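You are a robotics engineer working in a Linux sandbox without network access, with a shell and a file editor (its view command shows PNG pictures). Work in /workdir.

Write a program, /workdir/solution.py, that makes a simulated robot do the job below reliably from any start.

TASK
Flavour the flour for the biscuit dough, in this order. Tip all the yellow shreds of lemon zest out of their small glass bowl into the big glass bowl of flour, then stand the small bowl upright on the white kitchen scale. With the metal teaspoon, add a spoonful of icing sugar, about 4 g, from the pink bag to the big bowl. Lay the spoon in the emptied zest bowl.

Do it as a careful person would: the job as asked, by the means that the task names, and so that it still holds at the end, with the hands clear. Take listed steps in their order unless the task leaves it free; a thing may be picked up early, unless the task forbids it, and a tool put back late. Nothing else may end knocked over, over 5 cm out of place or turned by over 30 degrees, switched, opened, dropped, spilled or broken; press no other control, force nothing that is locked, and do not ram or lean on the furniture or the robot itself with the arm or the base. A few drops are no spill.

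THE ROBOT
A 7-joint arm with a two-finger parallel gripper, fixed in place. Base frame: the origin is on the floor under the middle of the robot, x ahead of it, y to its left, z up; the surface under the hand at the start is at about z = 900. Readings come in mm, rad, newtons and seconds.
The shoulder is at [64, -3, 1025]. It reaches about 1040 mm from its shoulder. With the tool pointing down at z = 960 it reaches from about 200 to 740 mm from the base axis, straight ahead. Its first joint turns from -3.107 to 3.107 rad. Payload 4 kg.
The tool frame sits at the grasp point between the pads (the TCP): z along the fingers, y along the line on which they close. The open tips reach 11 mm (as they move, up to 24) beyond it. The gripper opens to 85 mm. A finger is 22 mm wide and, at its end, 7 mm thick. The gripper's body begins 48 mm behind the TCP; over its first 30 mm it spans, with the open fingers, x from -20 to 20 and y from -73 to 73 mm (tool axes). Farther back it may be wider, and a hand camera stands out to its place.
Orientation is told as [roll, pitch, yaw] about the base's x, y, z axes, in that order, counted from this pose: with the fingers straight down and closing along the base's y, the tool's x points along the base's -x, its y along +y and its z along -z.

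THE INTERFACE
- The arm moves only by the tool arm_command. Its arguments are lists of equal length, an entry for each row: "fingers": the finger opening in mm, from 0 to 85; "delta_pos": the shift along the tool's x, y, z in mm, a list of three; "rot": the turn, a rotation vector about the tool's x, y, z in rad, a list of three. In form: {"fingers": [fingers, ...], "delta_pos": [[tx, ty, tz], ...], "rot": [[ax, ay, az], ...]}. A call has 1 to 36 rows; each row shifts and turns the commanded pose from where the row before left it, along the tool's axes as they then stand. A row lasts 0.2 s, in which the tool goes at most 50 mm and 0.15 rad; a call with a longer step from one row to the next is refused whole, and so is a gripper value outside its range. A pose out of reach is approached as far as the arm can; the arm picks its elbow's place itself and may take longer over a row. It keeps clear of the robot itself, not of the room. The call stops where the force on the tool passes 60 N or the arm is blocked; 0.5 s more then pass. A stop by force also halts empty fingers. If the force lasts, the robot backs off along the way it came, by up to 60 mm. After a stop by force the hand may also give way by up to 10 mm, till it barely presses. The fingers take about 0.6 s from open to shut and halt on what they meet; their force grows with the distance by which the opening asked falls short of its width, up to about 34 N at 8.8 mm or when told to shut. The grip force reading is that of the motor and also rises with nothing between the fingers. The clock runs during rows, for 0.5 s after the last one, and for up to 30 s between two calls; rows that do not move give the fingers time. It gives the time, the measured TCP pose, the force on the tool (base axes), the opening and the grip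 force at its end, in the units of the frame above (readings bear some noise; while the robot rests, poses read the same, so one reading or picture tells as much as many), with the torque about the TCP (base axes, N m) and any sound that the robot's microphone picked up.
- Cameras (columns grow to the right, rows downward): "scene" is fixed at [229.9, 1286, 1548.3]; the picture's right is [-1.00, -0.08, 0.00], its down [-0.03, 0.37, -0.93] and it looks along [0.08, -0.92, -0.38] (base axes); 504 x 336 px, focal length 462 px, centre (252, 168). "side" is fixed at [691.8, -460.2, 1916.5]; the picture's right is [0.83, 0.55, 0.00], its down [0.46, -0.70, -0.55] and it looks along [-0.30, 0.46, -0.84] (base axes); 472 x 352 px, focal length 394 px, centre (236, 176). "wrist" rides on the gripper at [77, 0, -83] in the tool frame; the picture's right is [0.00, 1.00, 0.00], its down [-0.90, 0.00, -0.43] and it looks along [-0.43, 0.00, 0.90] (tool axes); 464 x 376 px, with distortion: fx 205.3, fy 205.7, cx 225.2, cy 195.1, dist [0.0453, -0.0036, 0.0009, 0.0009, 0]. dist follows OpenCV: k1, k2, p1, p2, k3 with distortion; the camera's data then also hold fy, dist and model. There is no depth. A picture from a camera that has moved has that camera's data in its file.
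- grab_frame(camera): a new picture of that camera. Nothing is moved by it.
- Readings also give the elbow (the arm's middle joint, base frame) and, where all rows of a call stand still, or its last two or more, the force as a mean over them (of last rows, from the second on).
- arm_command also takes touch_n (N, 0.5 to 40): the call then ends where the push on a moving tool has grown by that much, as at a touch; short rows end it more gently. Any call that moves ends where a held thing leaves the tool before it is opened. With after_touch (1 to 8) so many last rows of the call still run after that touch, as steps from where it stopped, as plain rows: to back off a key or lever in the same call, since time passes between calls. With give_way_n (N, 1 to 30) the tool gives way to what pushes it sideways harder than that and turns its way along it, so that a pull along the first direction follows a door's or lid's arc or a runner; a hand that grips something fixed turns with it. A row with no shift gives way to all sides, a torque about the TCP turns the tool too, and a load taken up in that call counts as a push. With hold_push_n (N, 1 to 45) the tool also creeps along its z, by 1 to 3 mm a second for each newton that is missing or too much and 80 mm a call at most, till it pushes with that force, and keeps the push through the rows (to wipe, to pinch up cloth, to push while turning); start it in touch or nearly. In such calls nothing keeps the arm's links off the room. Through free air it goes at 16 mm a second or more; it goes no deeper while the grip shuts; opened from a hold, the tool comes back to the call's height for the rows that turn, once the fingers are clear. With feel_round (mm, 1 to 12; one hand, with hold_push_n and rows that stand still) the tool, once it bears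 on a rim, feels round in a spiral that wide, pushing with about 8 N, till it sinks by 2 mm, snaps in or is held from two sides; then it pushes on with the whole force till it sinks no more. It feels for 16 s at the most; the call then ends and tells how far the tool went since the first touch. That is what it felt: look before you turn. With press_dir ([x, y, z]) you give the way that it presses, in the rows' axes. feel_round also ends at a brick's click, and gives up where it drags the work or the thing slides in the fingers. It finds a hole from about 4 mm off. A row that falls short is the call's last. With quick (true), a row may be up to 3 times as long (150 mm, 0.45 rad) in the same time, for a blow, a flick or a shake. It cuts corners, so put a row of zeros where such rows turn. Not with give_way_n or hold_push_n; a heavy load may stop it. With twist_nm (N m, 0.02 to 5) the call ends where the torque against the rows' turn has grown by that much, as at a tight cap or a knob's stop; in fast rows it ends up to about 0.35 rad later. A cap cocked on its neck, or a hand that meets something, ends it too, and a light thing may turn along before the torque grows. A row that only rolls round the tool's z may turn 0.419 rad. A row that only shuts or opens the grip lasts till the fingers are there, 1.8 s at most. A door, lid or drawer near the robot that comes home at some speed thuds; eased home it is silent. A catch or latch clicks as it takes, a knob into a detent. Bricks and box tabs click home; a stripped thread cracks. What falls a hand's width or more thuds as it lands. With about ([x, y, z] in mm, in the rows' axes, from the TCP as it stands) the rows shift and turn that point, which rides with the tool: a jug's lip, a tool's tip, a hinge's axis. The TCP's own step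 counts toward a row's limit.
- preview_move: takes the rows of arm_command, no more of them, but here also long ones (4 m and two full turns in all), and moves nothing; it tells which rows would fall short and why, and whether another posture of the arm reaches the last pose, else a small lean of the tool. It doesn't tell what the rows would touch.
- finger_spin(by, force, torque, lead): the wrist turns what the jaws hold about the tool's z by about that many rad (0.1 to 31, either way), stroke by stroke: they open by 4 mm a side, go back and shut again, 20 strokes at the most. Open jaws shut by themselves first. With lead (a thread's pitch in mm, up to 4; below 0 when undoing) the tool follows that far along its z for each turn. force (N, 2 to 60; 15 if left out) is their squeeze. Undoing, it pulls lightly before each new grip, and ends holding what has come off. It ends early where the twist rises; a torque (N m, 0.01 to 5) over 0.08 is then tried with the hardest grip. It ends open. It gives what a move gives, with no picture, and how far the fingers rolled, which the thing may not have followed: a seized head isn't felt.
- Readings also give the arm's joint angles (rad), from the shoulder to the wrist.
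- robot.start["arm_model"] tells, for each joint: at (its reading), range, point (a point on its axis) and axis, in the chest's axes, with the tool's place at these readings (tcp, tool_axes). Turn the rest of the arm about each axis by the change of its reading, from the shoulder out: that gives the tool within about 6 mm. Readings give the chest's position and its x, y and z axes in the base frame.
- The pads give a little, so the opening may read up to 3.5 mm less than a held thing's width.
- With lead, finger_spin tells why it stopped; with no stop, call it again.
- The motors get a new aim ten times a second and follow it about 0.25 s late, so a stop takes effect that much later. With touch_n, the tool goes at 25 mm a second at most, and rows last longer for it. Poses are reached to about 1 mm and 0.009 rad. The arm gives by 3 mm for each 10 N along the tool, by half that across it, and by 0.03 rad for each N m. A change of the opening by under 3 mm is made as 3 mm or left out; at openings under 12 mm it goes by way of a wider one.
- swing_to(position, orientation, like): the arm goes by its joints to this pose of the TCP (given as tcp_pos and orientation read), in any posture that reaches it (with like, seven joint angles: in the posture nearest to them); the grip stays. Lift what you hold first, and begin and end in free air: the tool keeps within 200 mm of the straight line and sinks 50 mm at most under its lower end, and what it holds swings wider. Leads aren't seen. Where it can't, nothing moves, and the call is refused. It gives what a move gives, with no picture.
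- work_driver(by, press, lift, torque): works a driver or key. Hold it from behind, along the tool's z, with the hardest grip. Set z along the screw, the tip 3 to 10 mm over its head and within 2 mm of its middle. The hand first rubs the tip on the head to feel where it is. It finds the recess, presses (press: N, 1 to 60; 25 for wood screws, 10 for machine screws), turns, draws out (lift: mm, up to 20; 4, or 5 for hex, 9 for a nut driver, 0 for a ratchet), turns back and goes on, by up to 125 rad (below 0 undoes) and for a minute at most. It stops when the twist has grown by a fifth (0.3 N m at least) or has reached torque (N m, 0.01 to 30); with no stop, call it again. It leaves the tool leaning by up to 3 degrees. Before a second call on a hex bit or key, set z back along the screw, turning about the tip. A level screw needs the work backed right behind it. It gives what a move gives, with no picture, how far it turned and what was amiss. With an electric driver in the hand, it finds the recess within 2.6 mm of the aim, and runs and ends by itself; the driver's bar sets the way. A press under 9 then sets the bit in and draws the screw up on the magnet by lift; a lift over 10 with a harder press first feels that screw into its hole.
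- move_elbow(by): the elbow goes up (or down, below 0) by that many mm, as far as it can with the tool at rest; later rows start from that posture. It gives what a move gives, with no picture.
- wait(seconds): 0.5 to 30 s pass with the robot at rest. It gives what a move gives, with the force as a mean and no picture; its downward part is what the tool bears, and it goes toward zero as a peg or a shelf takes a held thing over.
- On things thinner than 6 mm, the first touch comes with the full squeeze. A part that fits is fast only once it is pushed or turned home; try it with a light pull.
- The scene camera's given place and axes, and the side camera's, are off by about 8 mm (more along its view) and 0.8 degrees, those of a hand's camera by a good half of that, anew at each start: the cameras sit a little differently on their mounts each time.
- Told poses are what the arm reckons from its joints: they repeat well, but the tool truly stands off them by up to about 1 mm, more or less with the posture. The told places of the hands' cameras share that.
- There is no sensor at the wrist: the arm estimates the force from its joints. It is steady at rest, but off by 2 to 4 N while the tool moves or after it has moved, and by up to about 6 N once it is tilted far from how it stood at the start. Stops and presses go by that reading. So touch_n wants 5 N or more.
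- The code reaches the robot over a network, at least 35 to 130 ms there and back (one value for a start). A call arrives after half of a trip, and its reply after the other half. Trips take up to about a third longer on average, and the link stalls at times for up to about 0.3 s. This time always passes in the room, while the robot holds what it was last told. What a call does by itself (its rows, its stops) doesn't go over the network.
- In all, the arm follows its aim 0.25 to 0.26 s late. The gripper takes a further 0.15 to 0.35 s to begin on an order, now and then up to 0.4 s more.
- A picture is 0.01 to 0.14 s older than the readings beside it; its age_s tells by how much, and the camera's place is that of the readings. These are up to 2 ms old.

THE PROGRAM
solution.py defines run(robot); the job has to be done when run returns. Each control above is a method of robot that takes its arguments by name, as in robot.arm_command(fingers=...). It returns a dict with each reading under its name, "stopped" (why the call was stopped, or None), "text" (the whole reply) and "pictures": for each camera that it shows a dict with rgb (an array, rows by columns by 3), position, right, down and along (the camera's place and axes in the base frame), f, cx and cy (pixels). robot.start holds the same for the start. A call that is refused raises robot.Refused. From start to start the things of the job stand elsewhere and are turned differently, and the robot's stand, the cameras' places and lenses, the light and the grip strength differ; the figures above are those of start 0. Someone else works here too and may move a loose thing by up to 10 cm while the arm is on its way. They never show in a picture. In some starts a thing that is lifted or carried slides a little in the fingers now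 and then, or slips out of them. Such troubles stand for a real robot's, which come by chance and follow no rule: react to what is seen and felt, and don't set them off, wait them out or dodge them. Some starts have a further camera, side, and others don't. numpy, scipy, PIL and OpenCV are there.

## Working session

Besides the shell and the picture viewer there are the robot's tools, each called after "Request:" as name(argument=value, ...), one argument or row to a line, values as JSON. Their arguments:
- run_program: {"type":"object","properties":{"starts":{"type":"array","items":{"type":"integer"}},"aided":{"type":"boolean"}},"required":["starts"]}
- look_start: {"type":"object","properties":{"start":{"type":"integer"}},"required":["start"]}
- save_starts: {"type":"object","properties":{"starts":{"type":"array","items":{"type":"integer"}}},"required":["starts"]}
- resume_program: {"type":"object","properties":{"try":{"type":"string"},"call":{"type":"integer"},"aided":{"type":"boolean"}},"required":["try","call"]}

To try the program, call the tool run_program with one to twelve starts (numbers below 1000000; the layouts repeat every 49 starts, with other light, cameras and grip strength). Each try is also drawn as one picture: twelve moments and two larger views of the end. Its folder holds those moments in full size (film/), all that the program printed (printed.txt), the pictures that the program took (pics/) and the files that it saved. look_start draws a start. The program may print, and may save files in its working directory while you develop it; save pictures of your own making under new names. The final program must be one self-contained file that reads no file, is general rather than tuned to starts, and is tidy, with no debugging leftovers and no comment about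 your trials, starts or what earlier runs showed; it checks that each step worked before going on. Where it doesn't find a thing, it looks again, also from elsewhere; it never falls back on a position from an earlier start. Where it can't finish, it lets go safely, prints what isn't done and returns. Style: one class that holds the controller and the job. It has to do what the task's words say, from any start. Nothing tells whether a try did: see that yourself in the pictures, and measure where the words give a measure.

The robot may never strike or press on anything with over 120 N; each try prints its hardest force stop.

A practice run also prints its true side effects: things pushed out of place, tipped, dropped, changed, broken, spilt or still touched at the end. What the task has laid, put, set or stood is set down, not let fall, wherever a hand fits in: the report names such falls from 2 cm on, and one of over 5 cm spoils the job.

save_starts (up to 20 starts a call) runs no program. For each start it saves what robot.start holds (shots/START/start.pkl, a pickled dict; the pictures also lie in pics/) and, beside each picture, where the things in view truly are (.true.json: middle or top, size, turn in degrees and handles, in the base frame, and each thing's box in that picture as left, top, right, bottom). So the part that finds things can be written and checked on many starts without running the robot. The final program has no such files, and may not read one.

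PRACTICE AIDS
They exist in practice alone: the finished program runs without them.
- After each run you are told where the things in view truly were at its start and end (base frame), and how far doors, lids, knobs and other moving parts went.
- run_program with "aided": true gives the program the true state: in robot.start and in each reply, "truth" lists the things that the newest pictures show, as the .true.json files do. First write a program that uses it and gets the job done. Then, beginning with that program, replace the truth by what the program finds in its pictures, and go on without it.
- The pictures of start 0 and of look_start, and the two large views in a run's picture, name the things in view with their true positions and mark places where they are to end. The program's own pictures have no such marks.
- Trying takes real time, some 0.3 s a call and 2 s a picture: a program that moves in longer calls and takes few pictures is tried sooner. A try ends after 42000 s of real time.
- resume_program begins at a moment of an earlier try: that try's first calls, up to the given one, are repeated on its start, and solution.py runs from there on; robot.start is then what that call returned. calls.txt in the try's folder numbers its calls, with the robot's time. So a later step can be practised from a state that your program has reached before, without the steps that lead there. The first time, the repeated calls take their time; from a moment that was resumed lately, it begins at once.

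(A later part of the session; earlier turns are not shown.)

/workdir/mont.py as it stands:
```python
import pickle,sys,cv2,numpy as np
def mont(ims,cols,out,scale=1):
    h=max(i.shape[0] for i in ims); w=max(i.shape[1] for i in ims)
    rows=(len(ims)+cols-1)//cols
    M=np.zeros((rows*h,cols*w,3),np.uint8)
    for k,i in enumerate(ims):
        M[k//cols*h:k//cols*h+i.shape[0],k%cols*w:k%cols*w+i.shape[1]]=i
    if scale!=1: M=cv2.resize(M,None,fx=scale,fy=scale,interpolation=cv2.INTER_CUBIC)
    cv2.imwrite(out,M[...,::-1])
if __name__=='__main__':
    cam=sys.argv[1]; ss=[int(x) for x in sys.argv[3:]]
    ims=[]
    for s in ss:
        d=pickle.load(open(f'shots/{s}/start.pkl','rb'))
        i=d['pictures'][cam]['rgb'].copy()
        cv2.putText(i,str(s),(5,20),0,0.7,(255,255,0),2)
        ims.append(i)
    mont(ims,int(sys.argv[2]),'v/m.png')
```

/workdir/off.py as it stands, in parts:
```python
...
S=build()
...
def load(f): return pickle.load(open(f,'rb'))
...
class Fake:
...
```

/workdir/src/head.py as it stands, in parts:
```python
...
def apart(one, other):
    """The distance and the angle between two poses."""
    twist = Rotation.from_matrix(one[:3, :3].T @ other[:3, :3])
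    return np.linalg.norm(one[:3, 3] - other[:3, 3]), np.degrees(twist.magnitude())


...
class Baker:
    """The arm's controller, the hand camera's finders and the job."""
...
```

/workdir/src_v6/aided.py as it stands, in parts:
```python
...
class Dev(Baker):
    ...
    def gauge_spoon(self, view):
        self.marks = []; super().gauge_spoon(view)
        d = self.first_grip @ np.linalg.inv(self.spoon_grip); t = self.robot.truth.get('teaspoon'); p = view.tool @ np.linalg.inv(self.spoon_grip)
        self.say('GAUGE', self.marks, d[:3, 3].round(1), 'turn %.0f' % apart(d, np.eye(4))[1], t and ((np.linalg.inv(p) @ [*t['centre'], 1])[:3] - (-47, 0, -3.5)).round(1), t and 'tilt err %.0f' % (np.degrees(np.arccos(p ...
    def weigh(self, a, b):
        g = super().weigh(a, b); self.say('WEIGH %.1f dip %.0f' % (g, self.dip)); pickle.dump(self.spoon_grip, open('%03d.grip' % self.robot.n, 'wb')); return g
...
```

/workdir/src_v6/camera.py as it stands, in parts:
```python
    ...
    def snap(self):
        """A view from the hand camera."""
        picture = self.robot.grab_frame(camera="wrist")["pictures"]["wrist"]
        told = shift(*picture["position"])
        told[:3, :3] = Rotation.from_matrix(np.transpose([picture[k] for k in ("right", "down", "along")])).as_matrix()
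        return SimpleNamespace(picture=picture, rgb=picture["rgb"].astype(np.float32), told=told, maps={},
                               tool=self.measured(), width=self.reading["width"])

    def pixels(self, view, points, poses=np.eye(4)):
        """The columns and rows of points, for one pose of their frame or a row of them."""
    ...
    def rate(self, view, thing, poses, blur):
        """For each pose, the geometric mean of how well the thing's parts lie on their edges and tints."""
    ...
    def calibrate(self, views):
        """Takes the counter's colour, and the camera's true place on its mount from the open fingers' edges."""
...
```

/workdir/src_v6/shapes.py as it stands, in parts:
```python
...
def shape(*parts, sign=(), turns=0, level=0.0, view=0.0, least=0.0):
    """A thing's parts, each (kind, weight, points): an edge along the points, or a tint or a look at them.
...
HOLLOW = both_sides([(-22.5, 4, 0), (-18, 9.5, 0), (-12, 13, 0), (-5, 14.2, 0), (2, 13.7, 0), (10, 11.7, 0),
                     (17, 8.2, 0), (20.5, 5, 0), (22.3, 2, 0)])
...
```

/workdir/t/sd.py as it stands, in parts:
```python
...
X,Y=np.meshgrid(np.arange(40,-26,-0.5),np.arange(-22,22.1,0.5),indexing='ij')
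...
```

View /workdir/v/a.png

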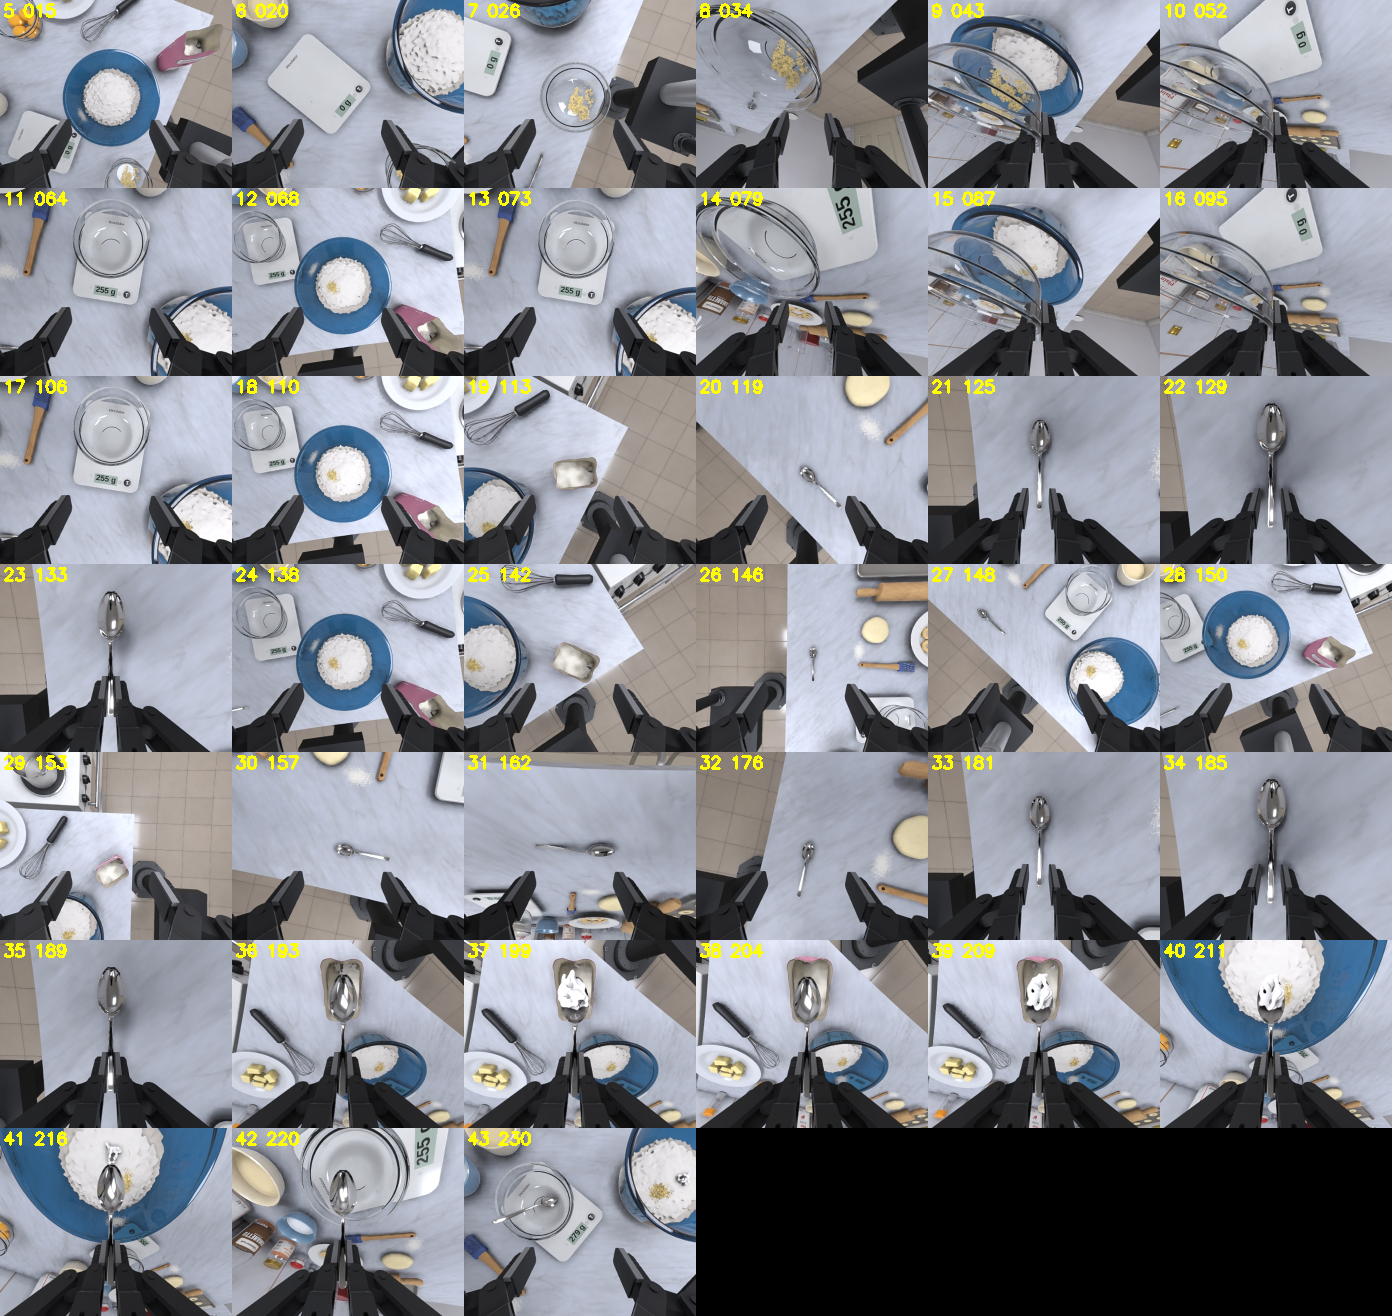

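View /workdir/v/b.png

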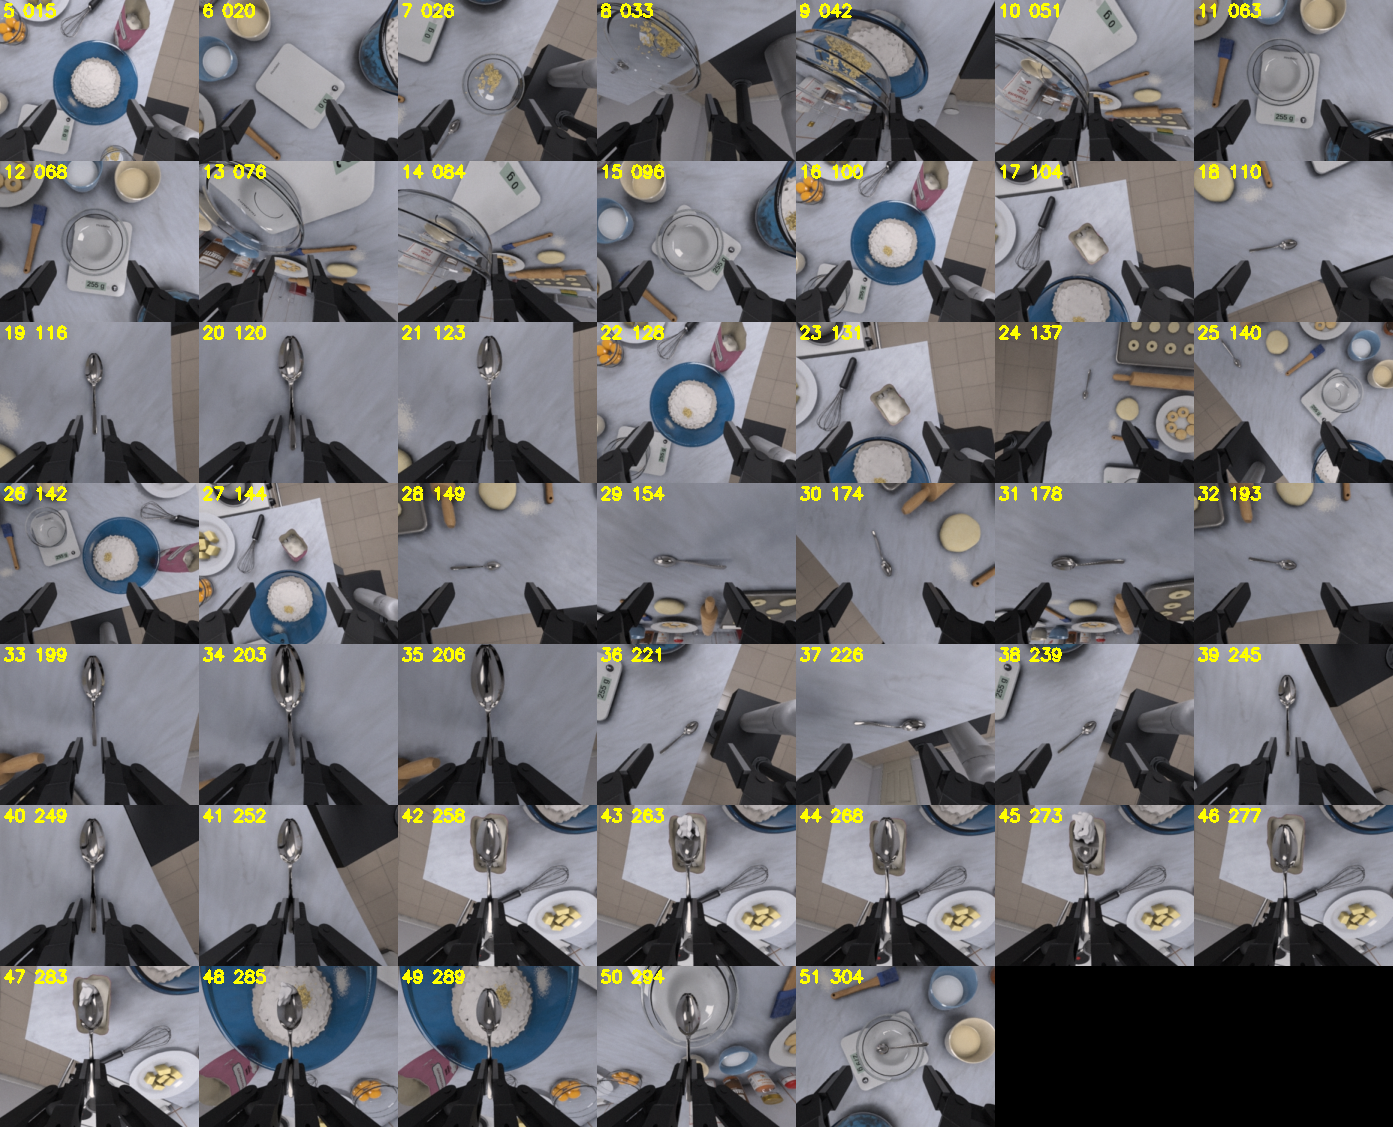

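```bash
cd /workdir && cat > t/zz.py <<'EOF'
import glob,cv2,numpy as np
f=sorted(glob.glob('runs/043_start2427/pics/*_wrist.png'))
r1=np.hstack([cv2.resize(cv2.imread(f[k])[0:170,160:270],None,fx=1.6,fy=1.6,interpolation=cv2.INTER_CUBIC) for k in range(42,50)])
f=sorted(glob.glob('runs/043_start2074/pics/*_wrist.png'))
r2=np.hstack([cv2.resize(cv2.imread(f[k])[10:190,135:315],(469,469),interpolation=cv2.INTER_CUBIC) for k in (11,13,17)])
r2=np.pad(r2,((0,0),(0,r1.shape[1]-r2.shape[1]),(0,0)))
cv2.imwrite('v/a.png',np.vstack([r1,r2]))
EOF
python t/zz.py; cat off.py; cat fake.py; ls runs/043_start2427 runs/043_start2427/pics | head -20; cat runs/043_start2427/pics/283_wrist.json
```

```text
"""offline harness"""
import pickle,glob,os,sys,time,types,numpy as np,cv2
from mont import mont
def build(parts=('head','arm','camera','finders','job')):
    import mk; src=mk.source()
    m=types.ModuleType('sol'); m.DEBUG=False; m.EDGE=0.07; exec(compile(src,'sol','exec'),m.__dict__); return m
S=build()
NAMES = dict(zest='zest bowl', big='glass mixing bowl', bowl='zest bowl', scale='kitchen scale pan', spoon='teaspoon', bag='bag of icing sugar')
def load(f): return pickle.load(open(f,'rb'))
def true_pose(t, name):
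    if name == 'scale': return S.stand(*t['top'], t['yaw'])
    if name == 'spoon': return S.stand(*t['centre'][:2], 900 + S.SPOON_EDGE, t['yaw']) @ S.shift(47)
    return S.stand(*t['centre'][:2], t['foot_top_z'][0] if name == 'bowl' else 900, t['yaw'])
class Fake:
    Refused=RuntimeError
    def __init__(s,start): s.start=start
def snap(b,d):
    b.robot.grab_frame=lambda camera: d
    return b.snap()
def view_of(b,f):
    d=load(f); b.reading=d['reading']; v=snap(b,{'pictures':{'wrist':d['pic']}}); v.truth={t['name']:t for t in d['truth'] or []}; v.file=f; v.width=d['reading']['width']; return v
def true(v,name): return true_pose(v.truth[NAMES[name]],name) if NAMES[name] in v.truth else None
def baker(run,fresh=False):
    n=int(run.split('start')[1]); st=load(f'shots/{n if n<60 else n%49}/start.pkl'); b=S.Baker(Fake(st))
    first=[snap(b,st)] if n<60 else []
    for v in first: v.file='runs/'+run+'/000'
    b.views=first+[view_of(b,f) for f in sorted(glob.glob(f'runs/{run}/*survey*.pkl'))[:4]]
    c=f'runs/{run}/cal.pkl'
    if os.path.exists(c) and not fresh: b.mounting,b.white=load(c)
    else: b.calibrate(b.views); pickle.dump((b.mounting,b.white),open(c,'wb'))
    return b
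RUNS=sorted(os.path.basename(d) for d in glob.glob('runs/*') if glob.glob(d+'/*survey*.pkl'))

def crop(b,v,thing,pose,size=450,pad=12,second=None,text=''):
    u,w=b.pixels(v,np.vstack([p for _,_,p in thing.parts]),pose); c=np.array([(u.min()+u.max())/2,(w.min()+w.max())/2]); h=max(np.ptp(u),np.ptp(w))/2+pad
    k=size/(2*h); M=np.array([[k,0,size/2-k*c[0]],[0,k,size/2-k*c[1]]]); im=cv2.warpAffine(np.uint8(v.rgb),M,(size,size),flags=cv2.INTER_CUBIC)
    for ps,col in ((second,(0,255,255)),(pose,(255,0,0))):
        if ps is None: continue
        for kind,_,pts in thing.parts:
            u,w=b.pixels(v,pts,ps); P=np.int32(np.round(np.c_[u,w,np.ones(len(u))]@M.T))
            for p in P:
                if kind in('edge','finger'): cv2.circle(im,tuple(map(int,p)),1,col,-1)
                elif ps is pose: cv2.circle(im,tuple(map(int,p)),1,(0,255,0),-1)
    cv2.putText(im,v.file.split('/')[1][4:]+' '+os.path.basename(v.file)[:3]+' '+text,(5,15),0,0.45,(255,255,0),1)
    return im
def six(p): return np.r_[p[:3,3],S.Rotation.from_matrix(p[:3,:3]).as_euler('ZYX',degrees=True)]
"""kinematic stand-in for the robot, to test the planning offline"""
import sys, pickle, json, glob, time, numpy as np
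import importlib.util
spec = importlib.util.spec_from_file_location('sol', 'solution.py'); S = importlib.util.module_from_spec(spec); spec.loader.exec_module(S)
from scipy.spatial.transform import Rotation
def truth(s):
    T = {}
    for f in glob.glob(f'shots/{s}/pics/*.true.json'):
        j = json.load(open(f))
        for x in (j if isinstance(j, list) else j['things']): T[x['name']] = x
    return T
class Fake:
    class Refused(Exception): pass
    def __init__(s, n):
        s.start = pickle.load(open(f'shots/{n}/start.pkl', 'rb')); s.truth = truth(n)
        s.k = S.Baker(s); s.q = np.array(s.start['joint angles']); s.pose = s.k.pose.copy(); s.w = 85; s.slack = 9; s.log = []
    def reply(s, stopped=None, text=''):
        return {'stopped': stopped, 'text': text, 'tcp_pos': s.pose[:3, 3].tolist(), 'orientation': Rotation.from_matrix(s.pose[:3, :3] @ S.READ_ZERO).as_euler('xyz').tolist(), 'joint angles': s.q.tolist(), 'width': max(s.w, 7)}
    def arm_command(s, fingers, delta_pos, rot, touch_n=None, **kw):
        s.w = fingers[-1]
        for d, r in zip(delta_pos, rot):
            assert kw.get('quick') or (np.linalg.norm(d) <= 50 and np.linalg.norm(r) <= 0.15)
            T = S.shift(*d); T[:3, :3] = Rotation.from_rotvec(r).as_matrix(); s.pose = s.pose @ T
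            q, miss, _ = s.k.inverse(s.q[None], s.pose[None], 6); s.q = q[0]
            if miss[0] > 5e-3: return s.reply(None, 'out of reach')
            if touch_n and (min((s.pose@[11,0,24,1])[2],(s.pose@[-11,0,24,1])[2]) < 900.3 or (touch_n == 5 and s.b.held == 'bowl' and s.pose[2, 3] < 975 - (18 if s.pose[0,3]<560 else 0))): return s.reply('as much as was asked')
        return s.reply()
    def swing_to(s, position, orientation, like):
        s.pose = S.shift(*position); s.pose[:3, :3] = Rotation.from_euler('xyz', orientation).as_matrix() @ S.READ_ZERO; s.q = np.array(like)
        return s.reply()
class Off(getattr(S,'Weigher',S.Aided)):
    def snap(self): self.views.append(0)
    def gauge_spoon(self): pass
    def true(self, name):
        return getattr(self, name) if getattr(self, name) is not None else super().true(name)
    def plan(self, ways, swing, but=None):
        t = time.time(); r = super().plan(ways, swing, but)
        if r[1] is not None and not isinstance(r[1], np.ndarray): self.robot.log.append((r[1], r[2].round(1).tolist() if '-v' in sys.argv else '', round(time.time() - t, 1)))
        return r
import traceback
for n in [int(a) for a in sys.argv[1:] if a[0] != '-']:
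    f = Fake(n); f.b = b = Off(f)
    try: b.work(); print(n, 'ok', f.log)
    except Exception as e:
        print(n, 'FAIL', e, [x.name for x in traceback.extract_tb(e.__traceback__)][2:], f.log, f.q.round(2))
runs/043_start2427:
calls.txt
film
film.png
pics
printed.txt
solution.py

runs/043_start2427/pics:
000_scene.json
000_scene.png
000_side.json
000_side.png
000_wrist.json
000_wrist.png
004_wrist.json
004_wrist.png
006_wrist.json
006_wrist.png
009_wrist.json
{"position": [408.3, -320.0, 1212.4], "right": [0.8741, 0.4856, 0.0036], "down": [0.4277, -0.7734, 0.4678], "along": [0.23, -0.4074, -0.8838], "f": 205.3, "cx": 225.2, "cy": 195.1, "fy": 205.7, "dist": [0.0453, -0.0036, 0.0009, 0.0009, 0], "model": "radial", "age_s": 0.122}
```

View /workdir/v/a.png

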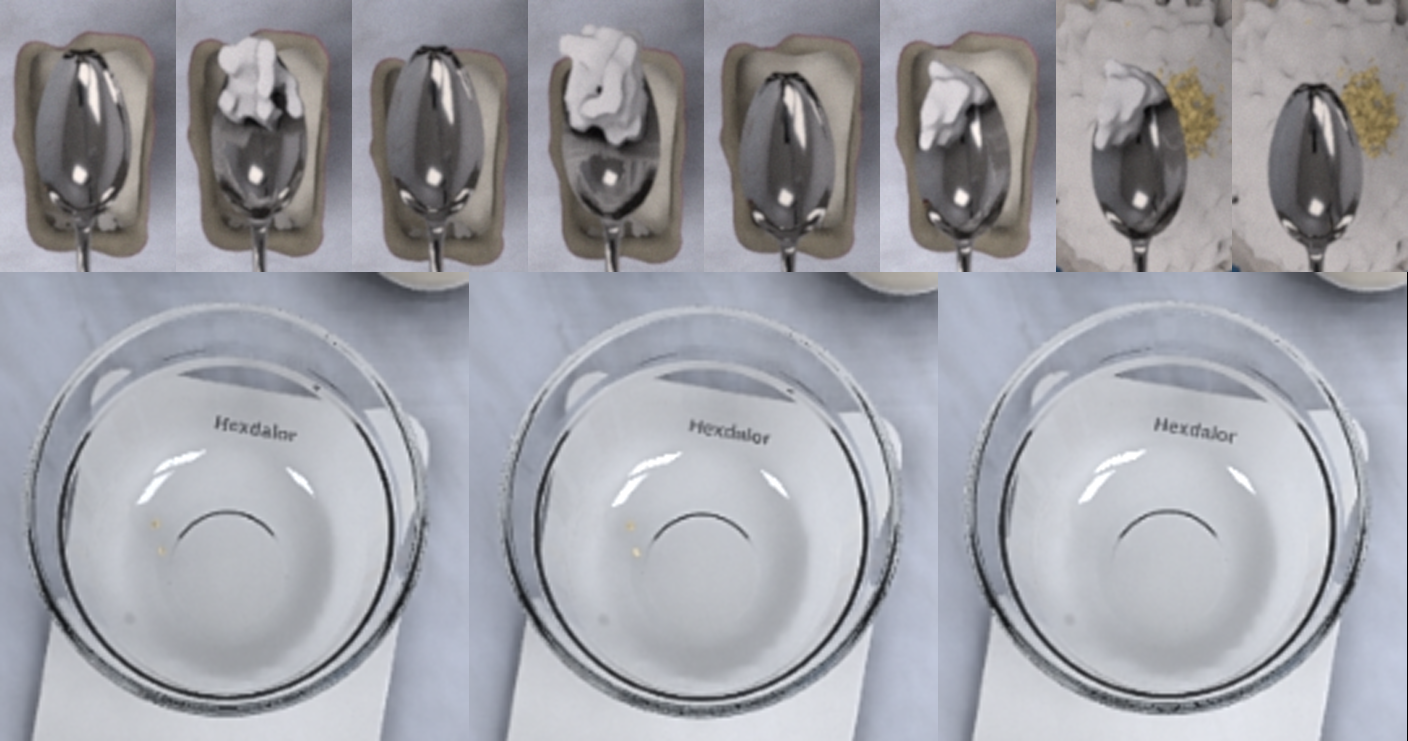

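```bash
cd /workdir && export OMP_NUM_THREADS=1 OPENBLAS_NUM_THREADS=1 && cat > t/su.py <<'EOF'
"""scoop picture pairs from the unaided runs (no weights)"""
import sys; sys.path.insert(0,'/workdir/t')
from sd import *
import json
st=load('shots/0/start.pkl'); b0=S.Baker(Fake(st)); v0=snap(b0,st); HAND=np.linalg.inv(v0.told)@v0.tool
def pv(b,p,width):
    j=json.load(open(p[:-4]+'.json')); j['rgb']=cv2.imread(p)[...,::-1]
    v=snap(b,{'pictures':{'wrist':j}}); v.tool=v.told@HAND; v.width=width; v.file=p; return v
def collect(d):
    f=sorted(glob.glob(d+'/pics/*_wrist.png')); b=S.Baker(Fake(st)); c=d+'/cal2.pkl'
    if os.path.exists(c): b.mounting,b.white=load(c)
    else: b.calibrate([pv(b,p,85.2) for p in f[1:5]]); pickle.dump((b.mounting,b.white),open(c,'wb'))
    V=[pv(b,p,7.5) for p in f[8:]]; out=[]; k=0
    while k<len(V)-1:
        e,l=V[k],V[k+1]; dist,ang=S.apart(e.tool,l.tool); k+=1
        sp=e.tool@np.linalg.inv(b.first_grip)
        if dist>2.5 or ang>1.5 or not (1070<sp[2,3]<1120 and sp[1,3]<-200): continue
        try: b.gauge_spoon(e)
        except RuntimeError: continue
        k+=1
        u,w=b.pixels(l,np.c_[X.ravel(),Y.ravel(),0*X.ravel()],l.tool@np.linalg.inv(b.spoon_grip))
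        E,L=(cv2.remap(v.rgb,u.reshape(X.shape),w.reshape(X.shape),cv2.INTER_LINEAR) for v in (e,l))
        out.append(dict(run=d[5:],i=len(out),E=E,L=L,white=b.white,old=b.weigh(e,l),files=(e.file,l.file),grip=b.spoon_grip,g=-1,last=False))
    if out: out[-1]['last']=True
    return out
if __name__=='__main__':
    U=[]
    for d in sorted(sum((glob.glob(f'runs/{p}_*') for p in sys.argv[2:]),[])):
        o=collect(d); U+=o; print(d[5:],[round(x['old'],1) for x in o])
    pickle.dump(U,open(sys.argv[1],'wb'))
EOF
python t/su.py t/su.pkl 033 034 039 043; cat lcd.py
```

```text
033_start101 [5.1, 3.8]
033_start122 [4.2, 3.1, 6.5, 4.5, 5.5]
033_start129 [3.9, 3.6, 3.9]
033_start140 [5.4]
033_start183 [4.1, 5.7]
033_start226 [4.9, 2.4, 4.3]
034_start267 [2.6, 4.3]
034_start317 []
034_start370 [4.2]
034_start421 [3.8, 3.3, 4.3]
034_start473 [3.3]
034_start523 [3.5, 3.6]
034_start580 [4.7, 5.0, 3.0, 3.8]
034_start631 [3.8]
034_start681 [5.0]
034_start731 [5.5, 3.5]
034_start783 [5.2, 4.5]
034_start786 [4.2, 4.0, 3.6, 3.6, 5.1, 5.0]
039_start1030 [3.7]
039_start1082 [4.4]
039_start1132 [4.9, 4.0]
039_start1182 [2.9]
039_start1232 [3.6]
039_start1282 [4.0]
039_start1332 [5.1, 4.5]
039_start1382 [4.5]
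039_start1432 [3.5]
039_start1482 [4.4]
039_start1532 [3.9]
039_start980 [5.4]
043_start1974 [2.5, 4.1]
043_start2024 [3.4, 3.2, 3.9]
043_start2074 [5.1, 4.2]
043_start2124 [4.3]
043_start2174 [4.0]
043_start2224 [3.8]
043_start2274 [3.6]
043_start2324 [3.8]
043_start2377 [3.8]
043_start2427 [2.0, 3.0, 2.5]
043_start2478 [3.9]
043_start2533 [5.3, 3.5, 2.2, 3.6, 5.8, 3.7]
from off import *
import re
ims=[]
for d in sorted(sum((glob.glob(f'runs/{p}*') for p in sys.argv[1:]),[])):
    b=S.Baker(Fake(load('shots/0/start.pkl'))); b.mounting,b.white=load(f'{d}/cal.pkl'); row=[]
    for f in sorted(glob.glob(f'{d}/*lcd*.pkl'))[:9]:
        v=view_of(b,f); X,Y=np.meshgrid(np.arange(-30,30,0.5),np.arange(-88,-116,-0.5))
        u,w=b.pixels(v,np.c_[X.ravel(),Y.ravel(),0*X.ravel()],true(v,'scale'))
        i=np.uint8(cv2.remap(v.rgb,u.reshape(X.shape),w.reshape(X.shape),cv2.INTER_CUBIC).clip(0,255))
        cv2.putText(i,d[14:]+' '+f.split('/')[2][:3],(2,10),0,0.35,(255,0,0),1); row.append(i)
    ims+=row+[np.zeros((56,120,3),np.uint8)]*(9-len(row))
mont(ims,9,'v/m.png',1)
```

```bash
cd /workdir && export OMP_NUM_THREADS=1 OPENBLAS_NUM_THREADS=1 && cat > t/sw.py <<'EOF'
from su import *
U=load('t/su.pkl')
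for o in [o for o in U if o['run']=='043_start2427']:
    b=S.Baker(Fake(st)); b.mounting,b.white=load('runs/'+o['run']+'/cal2.pkl'); e,l=(pv(b,p,7.5) for p in o['files']); print(o['files'],S.apart(e.tool,l.tool))
    for s in range(8):
        b.random=np.random.default_rng(s); b.gauge_spoon(e); sp=e.tool@np.linalg.inv(b.spoon_grip)
        print(six(b.first_grip@np.linalg.inv(b.spoon_grip)).round(1), round(b.rate(e,S.SPOON_OUTLINE,sp[None],1)[0],2), round(b.weigh(e,l),2))
EOF
cd t && ln -sf ../shots shots 2>/dev/null; cd .. && rm -f t/shots && PYTHONPATH=t python t/sw.py; tail -32 runs/043_start2427/calls.txt | head -40 | paste - - - -
```

```text
234 484.2 s arm_command	235 484.3 s grab_frame	236 489.5 s arm_command	237 490.9 s arm_command
238 493.6 s arm_command	239 493.6 s grab_frame	240 496.0 s arm_command	241 497.6 s arm_command
242 505.3 s arm_command	243 508.1 s arm_command	244 508.1 s grab_frame	245 512.3 s arm_command
246 512.4 s grab_frame	247 516.6 s arm_command	248 518.0 s arm_command	249 521.3 s arm_command
250 521.3 s grab_frame	251 523.0 s arm_command	252 526.0 s swing_to	253 527.5 s arm_command
254 527.6 s grab_frame	255 529.5 s arm_command	256 532.1 s arm_command	257 533.9 s arm_command
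258 535.6 s arm_command	259 537.4 s arm_command	260 538.3 s arm_command	261 540.7 s swing_to
262 543.2 s swing_to	263 544.1 s arm_command	264 544.2 s grab_frame	265 545.5 s arm_commandTraceback (most recent call last):
  File "/workdir/t/sw.py", line 1, in <module>
    from su import *
  File "/workdir/t/su.py", line 3, in <module>
    from sd import *
  File "/workdir/t/sd.py", line 2, in <module>
    from off import *
  File "/workdir/off.py", line 2, in <module>
    import pickle,glob,os,sys,time,types,numpy as np,cv2
ModuleNotFoundError: No module named 'cv2'
```

```bash
cd /workdir && export OMP_NUM_THREADS=1 OPENBLAS_NUM_THREADS=1 && python t/sw.py
```

```text
('runs/043_start2427/pics/258_wrist.png', 'runs/043_start2427/pics/263_wrist.png') (np.float64(0.7931467700316694), np.float64(0.26324643894076344))
[-0.1  1.  -0.6  1.4 -0.8 -0. ] 0.38 1.98
[-0.   1.  -0.8  1.4 -0.7 -0. ] 0.38 1.99
[ 0.   1.  -0.9  1.3 -0.5 -0. ] 0.38 2.0
[-0.   0.8 -0.3  1.1 -1.3 -0. ] 0.38 2.0
[-0.2  0.9 -0.4  1.6 -0.5 -0. ] 0.38 1.98
[-0.1  1.1 -0.8  2.  -0.9  0. ] 0.38 2.0
[-0.   1.1 -0.9  1.6 -0.9 -0. ] 0.38 2.0
[-0.2  1.  -0.6  1.5 -1.   0. ] 0.38 2.01
('runs/043_start2427/pics/268_wrist.png', 'runs/043_start2427/pics/273_wrist.png') (np.float64(1.7194327957635087), np.float64(0.40636637538263676))
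[-0.6  0.5  2.2  0.4 -2.9 -0. ] 0.37 2.97
[-0.6  0.5  2.2  0.4 -3.2  0. ] 0.37 2.97
[-0.6  0.5  2.4  0.5 -2.7 -0. ] 0.37 2.98
[-0.6  0.5  2.5  0.6 -2.9 -0. ] 0.37 2.95
[-0.6  0.5  2.5  0.4 -3.1  0. ] 0.37 2.96
[-0.6  0.5  2.2  0.4 -2.8 -0. ] 0.37 2.98
[-0.6  0.5  2.2  0.2 -3.3 -0. ] 0.37 2.96
[-0.6  0.4  2.6  0.3 -3.2 -0. ] 0.37 2.95
('runs/043_start2427/pics/277_wrist.png', 'runs/043_start2427/pics/283_wrist.png') (np.float64(0.14822778655186916), np.float64(0.10037359611288003))
[-2.9  0.6 -2.3  1.4  3.4 -0. ] 0.37 2.54
[-3.   0.6 -2.4  1.3  3.4 -0. ] 0.37 2.54
[-3.   0.6 -2.4  1.2  3.5 -0. ] 0.37 2.42
[-3.   0.7 -2.   1.4  3.1 -0. ] 0.37 2.53
[-3.   0.6 -2.1  1.1  3.  -0. ] 0.37 3.28
[-2.8  0.6 -2.6  1.3  3.2  0. ] 0.37 2.54
[-2.9  0.7 -2.3  1.3  3.2 -0. ] 0.37 2.51
[-3.   0.7 -2.2  1.5  3.3  0. ] 0.37 2.35
```

```bash
cd /workdir && export OMP_NUM_THREADS=1 OPENBLAS_NUM_THREADS=1 && cat > t/sx.py <<'EOF'
import sys; sys.path.insert(0,'/workdir/t')
from sd import *
import itertools
A=load('t/sa.pkl'); U=load('t/su.pkl'); G=np.array([o['g'] for o in A],float)
H=S.HOLLOW[:9]; hollow=np.abs(Y)<np.interp(X,H[:,0],H[:,1],0,0)-0.5
def disk(n): return cv2.getStructuringElement(cv2.MORPH_ELLIPSE,(n,n))
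for o in A+U: o['e'],o['l']=(np.float32((o[k]/o['white']).min(-1)) for k in 'EL')
def seg(o,frac=0.68,mode='pct',par=70,floor=0,dif=0.06,op=5,wide=13,off=(0,0),info=False):
    e,l=(np.roll(o[k],off,(0,1)) for k in 'el')
    changed=np.abs(l-e)>dif*e
    if mode=='pct': level=np.percentile(l[hollow&(X>0)],par)
    elif mode=='top': level=cv2.erode(l*changed,disk(par))[hollow].max()
    elif mode=='gain':
        k=hollow&(l>1.25*e); level=np.percentile(l[k],par) if k.sum()>30 else 9
    metal=np.median(e[hollow]); thr=max(frac*level,floor*metal)
    if info: return level,metal,thr
    m=cv2.morphologyEx(cv2.dilate(np.uint8(hollow),disk(wide))*((l>thr)&changed),cv2.MORPH_OPEN,disk(op))
    lumps=cv2.findContours(m,cv2.RETR_EXTERNAL,cv2.CHAIN_APPROX_SIMPLE)[0]
    if not lumps: return None
    big=max(map(cv2.contourArea,lumps))
    return cv2.convexHull(np.vstack([c for c in lumps if cv2.contourArea(c)>=big/4]))
def area(o,**k):
    c=seg(o,**k); return 0 if c is None else cv2.contourArea(c)
def judge(kw):
    a=np.array([area(o,**kw) for o in A]); c=np.polyfit(a,G,1); r=np.polyval(c,a)-G
    j=np.array([[area(o,off=f,**kw) for f in ((0,0),(2,0),(-2,0),(0,2),(0,-2))] for o in U])*c[0]+c[1]
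    bad=[round(x,1) for x,o in zip(j.max(1),U) if o['run']=='043_start2427']
    return round(r.std(),3),round(r.max(),1),round(r.min(),1),'jit',np.ptp(j,axis=1).mean().round(2),np.ptp(j,axis=1).max().round(2),bad,round(1/c[0]),c[1].round(2),kw
if __name__=='__main__':
    I=np.array([seg(o,info=True) for o in A]); print('level',np.percentile(I[:,0],[0,5,50,95,100]).round(2),'metal',np.percentile(I[:,1],[0,5,50,95,100]).round(2),'thr/metal',np.percentile(I[:,2]/I[:,1],[0,5,50,95,100]).round(2))
    for o in U:
        if o['run']=='043_start2427': print(np.round(seg(o,info=True),2))
    print(*judge({}))
    R=[]
    for (mode,par),frac,floor in itertools.product((('pct',70),('pct',85),('top',5),('top',9),('gain',50),('gain',75),('gain',90)),(0.56,0.6,0.64,0.68,0.72,0.76),(0,1.2,1.35)):
        R.append(judge(dict(mode=mode,par=par,frac=frac,floor=floor)))
    for r in sorted(R,key=lambda r:r[0])[:25]: print(*r)
EOF
python t/sx.py | sed 's/np.float64//g'
```

```text
level [1.02 1.08 1.21 1.43 1.52] metal [0.54 0.57 0.65 0.74 0.81] thr/metal [1.03 1.15 1.27 1.5  1.7 ]
[1.17 0.63 0.79]
[1.18 0.62 0.8 ]
[1.17 0.62 0.79]
0.69 2.1 -1.5 jit 0.22 2.68 [(2.0), (2.9), (4.8)] 742 0.59 {}
0.69 2.1 -1.5 jit 0.22 2.68 [(2.0), (2.9), (4.8)] 742 0.59 {'mode': 'pct', 'par': 70, 'frac': 0.68, 'floor': 0}
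0.7 2.1 -1.5 jit 0.23 2.69 [(2.1), (2.9), (4.8)] 739 0.59 {'mode': 'pct', 'par': 70, 'frac': 0.68, 'floor': 1.2}
0.712 2.1 -1.5 jit 0.21 2.61 [(2.0), (2.9), (4.6)] 780 0.67 {'mode': 'pct', 'par': 85, 'frac': 0.64, 'floor': 0}
0.712 2.1 -1.5 jit 0.21 2.61 [(2.1), (2.9), (4.5)] 782 0.68 {'mode': 'gain', 'par': 90, 'frac': 0.64, 'floor': 0}
0.713 1.7 -1.8 jit 0.27 2.76 [(2.1), (3.1), (4.9)] 731 0.7 {'mode': 'pct', 'par': 70, 'frac': 0.72, 'floor': 0}
0.713 1.7 -1.8 jit 0.26 2.76 [(2.1), (3.1), (4.9)] 731 0.7 {'mode': 'pct', 'par': 70, 'frac': 0.72, 'floor': 1.2}
0.716 2.1 -2.0 jit 0.21 2.35 [(2.1), (3.0), (4.1)] 750 0.66 {'mode': 'gain', 'par': 75, 'frac': 0.68, 'floor': 0}
0.717 2.1 -1.5 jit 0.19 2.64 [(2.0), (2.9), (4.6)] 773 0.64 {'mode': 'top', 'par': 9, 'frac': 0.64, 'floor': 0}
0.717 2.1 -2.0 jit 0.22 2.35 [(2.1), (3.0), (4.1)] 750 0.66 {'mode': 'gain', 'par': 75, 'frac': 0.68, 'floor': 1.2}
0.718 2.0 -1.5 jit 0.21 2.45 [(2.0), (2.9), (4.6)] 772 0.6 {'mode': 'pct', 'par': 70, 'frac': 0.64, 'floor': 0}
0.718 1.5 -1.8 jit 0.24 2.18 [(2.2), (3.1), (3.9)] 747 0.79 {'mode': 'gain', 'par': 75, 'frac': 0.72, 'floor': 0}
0.718 1.5 -1.8 jit 0.23 2.18 [(2.2), (3.1), (3.9)] 747 0.79 {'mode': 'gain', 'par': 75, 'frac': 0.72, 'floor': 1.2}
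0.72 2.1 -1.5 jit 0.21 2.32 [(2.0), (2.9), (3.9)] 779 0.68 {'mode': 'top', 'par': 5, 'frac': 0.64, 'floor': 0}
0.722 2.2 -1.9 jit 0.23 2.41 [(2.1), (3.0), (4.1)] 740 0.68 {'mode': 'gain', 'par': 90, 'frac': 0.68, 'floor': 0}
0.722 2.2 -1.9 jit 0.23 2.41 [(2.1), (3.0), (4.1)] 740 0.68 {'mode': 'gain', 'par': 90, 'frac': 0.68, 'floor': 1.2}
0.723 2.1 -1.9 jit 0.22 2.3 [(2.1), (3.0), (4.1)] 752 0.7 {'mode': 'pct', 'par': 85, 'frac': 0.68, 'floor': 0}
0.723 2.1 -1.9 jit 0.23 2.3 [(2.1), (3.0), (4.1)] 752 0.7 {'mode': 'pct', 'par': 85, 'frac': 0.68, 'floor': 1.2}
0.723 2.2 -1.9 jit 0.22 2.32 [(2.1), (3.0), (4.1)] 745 0.68 {'mode': 'top', 'par': 9, 'frac': 0.68, 'floor': 0}
0.723 2.2 -1.9 jit 0.23 2.32 [(2.1), (3.0), (4.1)] 747 0.68 {'mode': 'top', 'par': 9, 'frac': 0.68, 'floor': 1.2}
0.724 2.1 -1.5 jit 0.21 2.62 [(2.1), (3.0), (4.6)] 780 0.68 {'mode': 'pct', 'par': 85, 'frac': 0.64, 'floor': 1.2}
0.724 2.1 -1.5 jit 0.22 2.61 [(2.1), (2.9), (4.6)] 781 0.69 {'mode': 'gain', 'par': 90, 'frac': 0.64, 'floor': 1.2}
0.73 2.2 -1.9 jit 0.18 1.71 [(2.1), (3.1), (3.4)] 760 0.79 {'mode': 'top', 'par': 5, 'frac': 0.68, 'floor': 0}
0.731 2.2 -1.9 jit 0.19 1.71 [(2.1), (3.1), (3.4)] 760 0.79 {'mode': 'top', 'par': 5, 'frac': 0.68, 'floor': 1.2}
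0.732 2.0 -1.6 jit 0.22 2.43 [(2.1), (2.9), (4.6)] 785 0.68 {'mode': 'pct', 'par': 70, 'frac': 0.64, 'floor': 1.2}
0.732 2.1 -1.5 jit 0.22 2.32 [(2.1), (2.9), (3.9)] 777 0.69 {'mode': 'top', 'par': 5, 'frac': 0.64, 'floor': 1.2}
```

```bash
cd /workdir && export OMP_NUM_THREADS=1 OPENBLAS_NUM_THREADS=1 && cat > t/sy.py <<'EOF'
from sx import *
OFF=((0,0),(2,0),(-2,0),(0,2),(0,-2))
P=A+U
J=np.array([[area(o,off=f) for f in OFF] for o in P])/742+0.59
r=J[:len(A),0]-G
ks=list(np.argsort(-np.ptp(J,axis=1))[:7])+list(np.argsort(-r)[:3]); cols=[]
for k in ks:
    o=P[k]; f=OFF[J[k].argmax()]; e,l=(np.roll(o[x],f,(0,1)) for x in 'el')
    level,metal,thr=seg(o,off=f,info=True)
    m=cv2.morphologyEx(cv2.dilate(np.uint8(hollow),disk(13))*((l>thr)&(np.abs(l-e)>0.06*e)),cv2.MORPH_OPEN,disk(5))
    ims=[np.uint8((np.roll(o[x],f,(0,1))/o['white']*170).clip(0,255)) for x in 'ELL']
    ims[2][m>0]=ims[2][m>0]*(1,0.5,0.5)
    im=cv2.resize(np.vstack(ims),None,fx=1.6,fy=1.6,interpolation=cv2.INTER_CUBIC)
    cv2.putText(im,f"{o['run'][9:]} g{o['g']}",(1,14),0,0.5,(255,255,0),2); cv2.putText(im,f"{J[k].min():.1f}-{J[k].max():.1f}",(1,im.shape[0]-4),0,0.5,(255,255,0),2); cols.append(im)
cv2.imwrite('v/m.png',np.hstack(cols)[...,::-1])
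EOF
python t/sy.py
```

```text
(no output)
```

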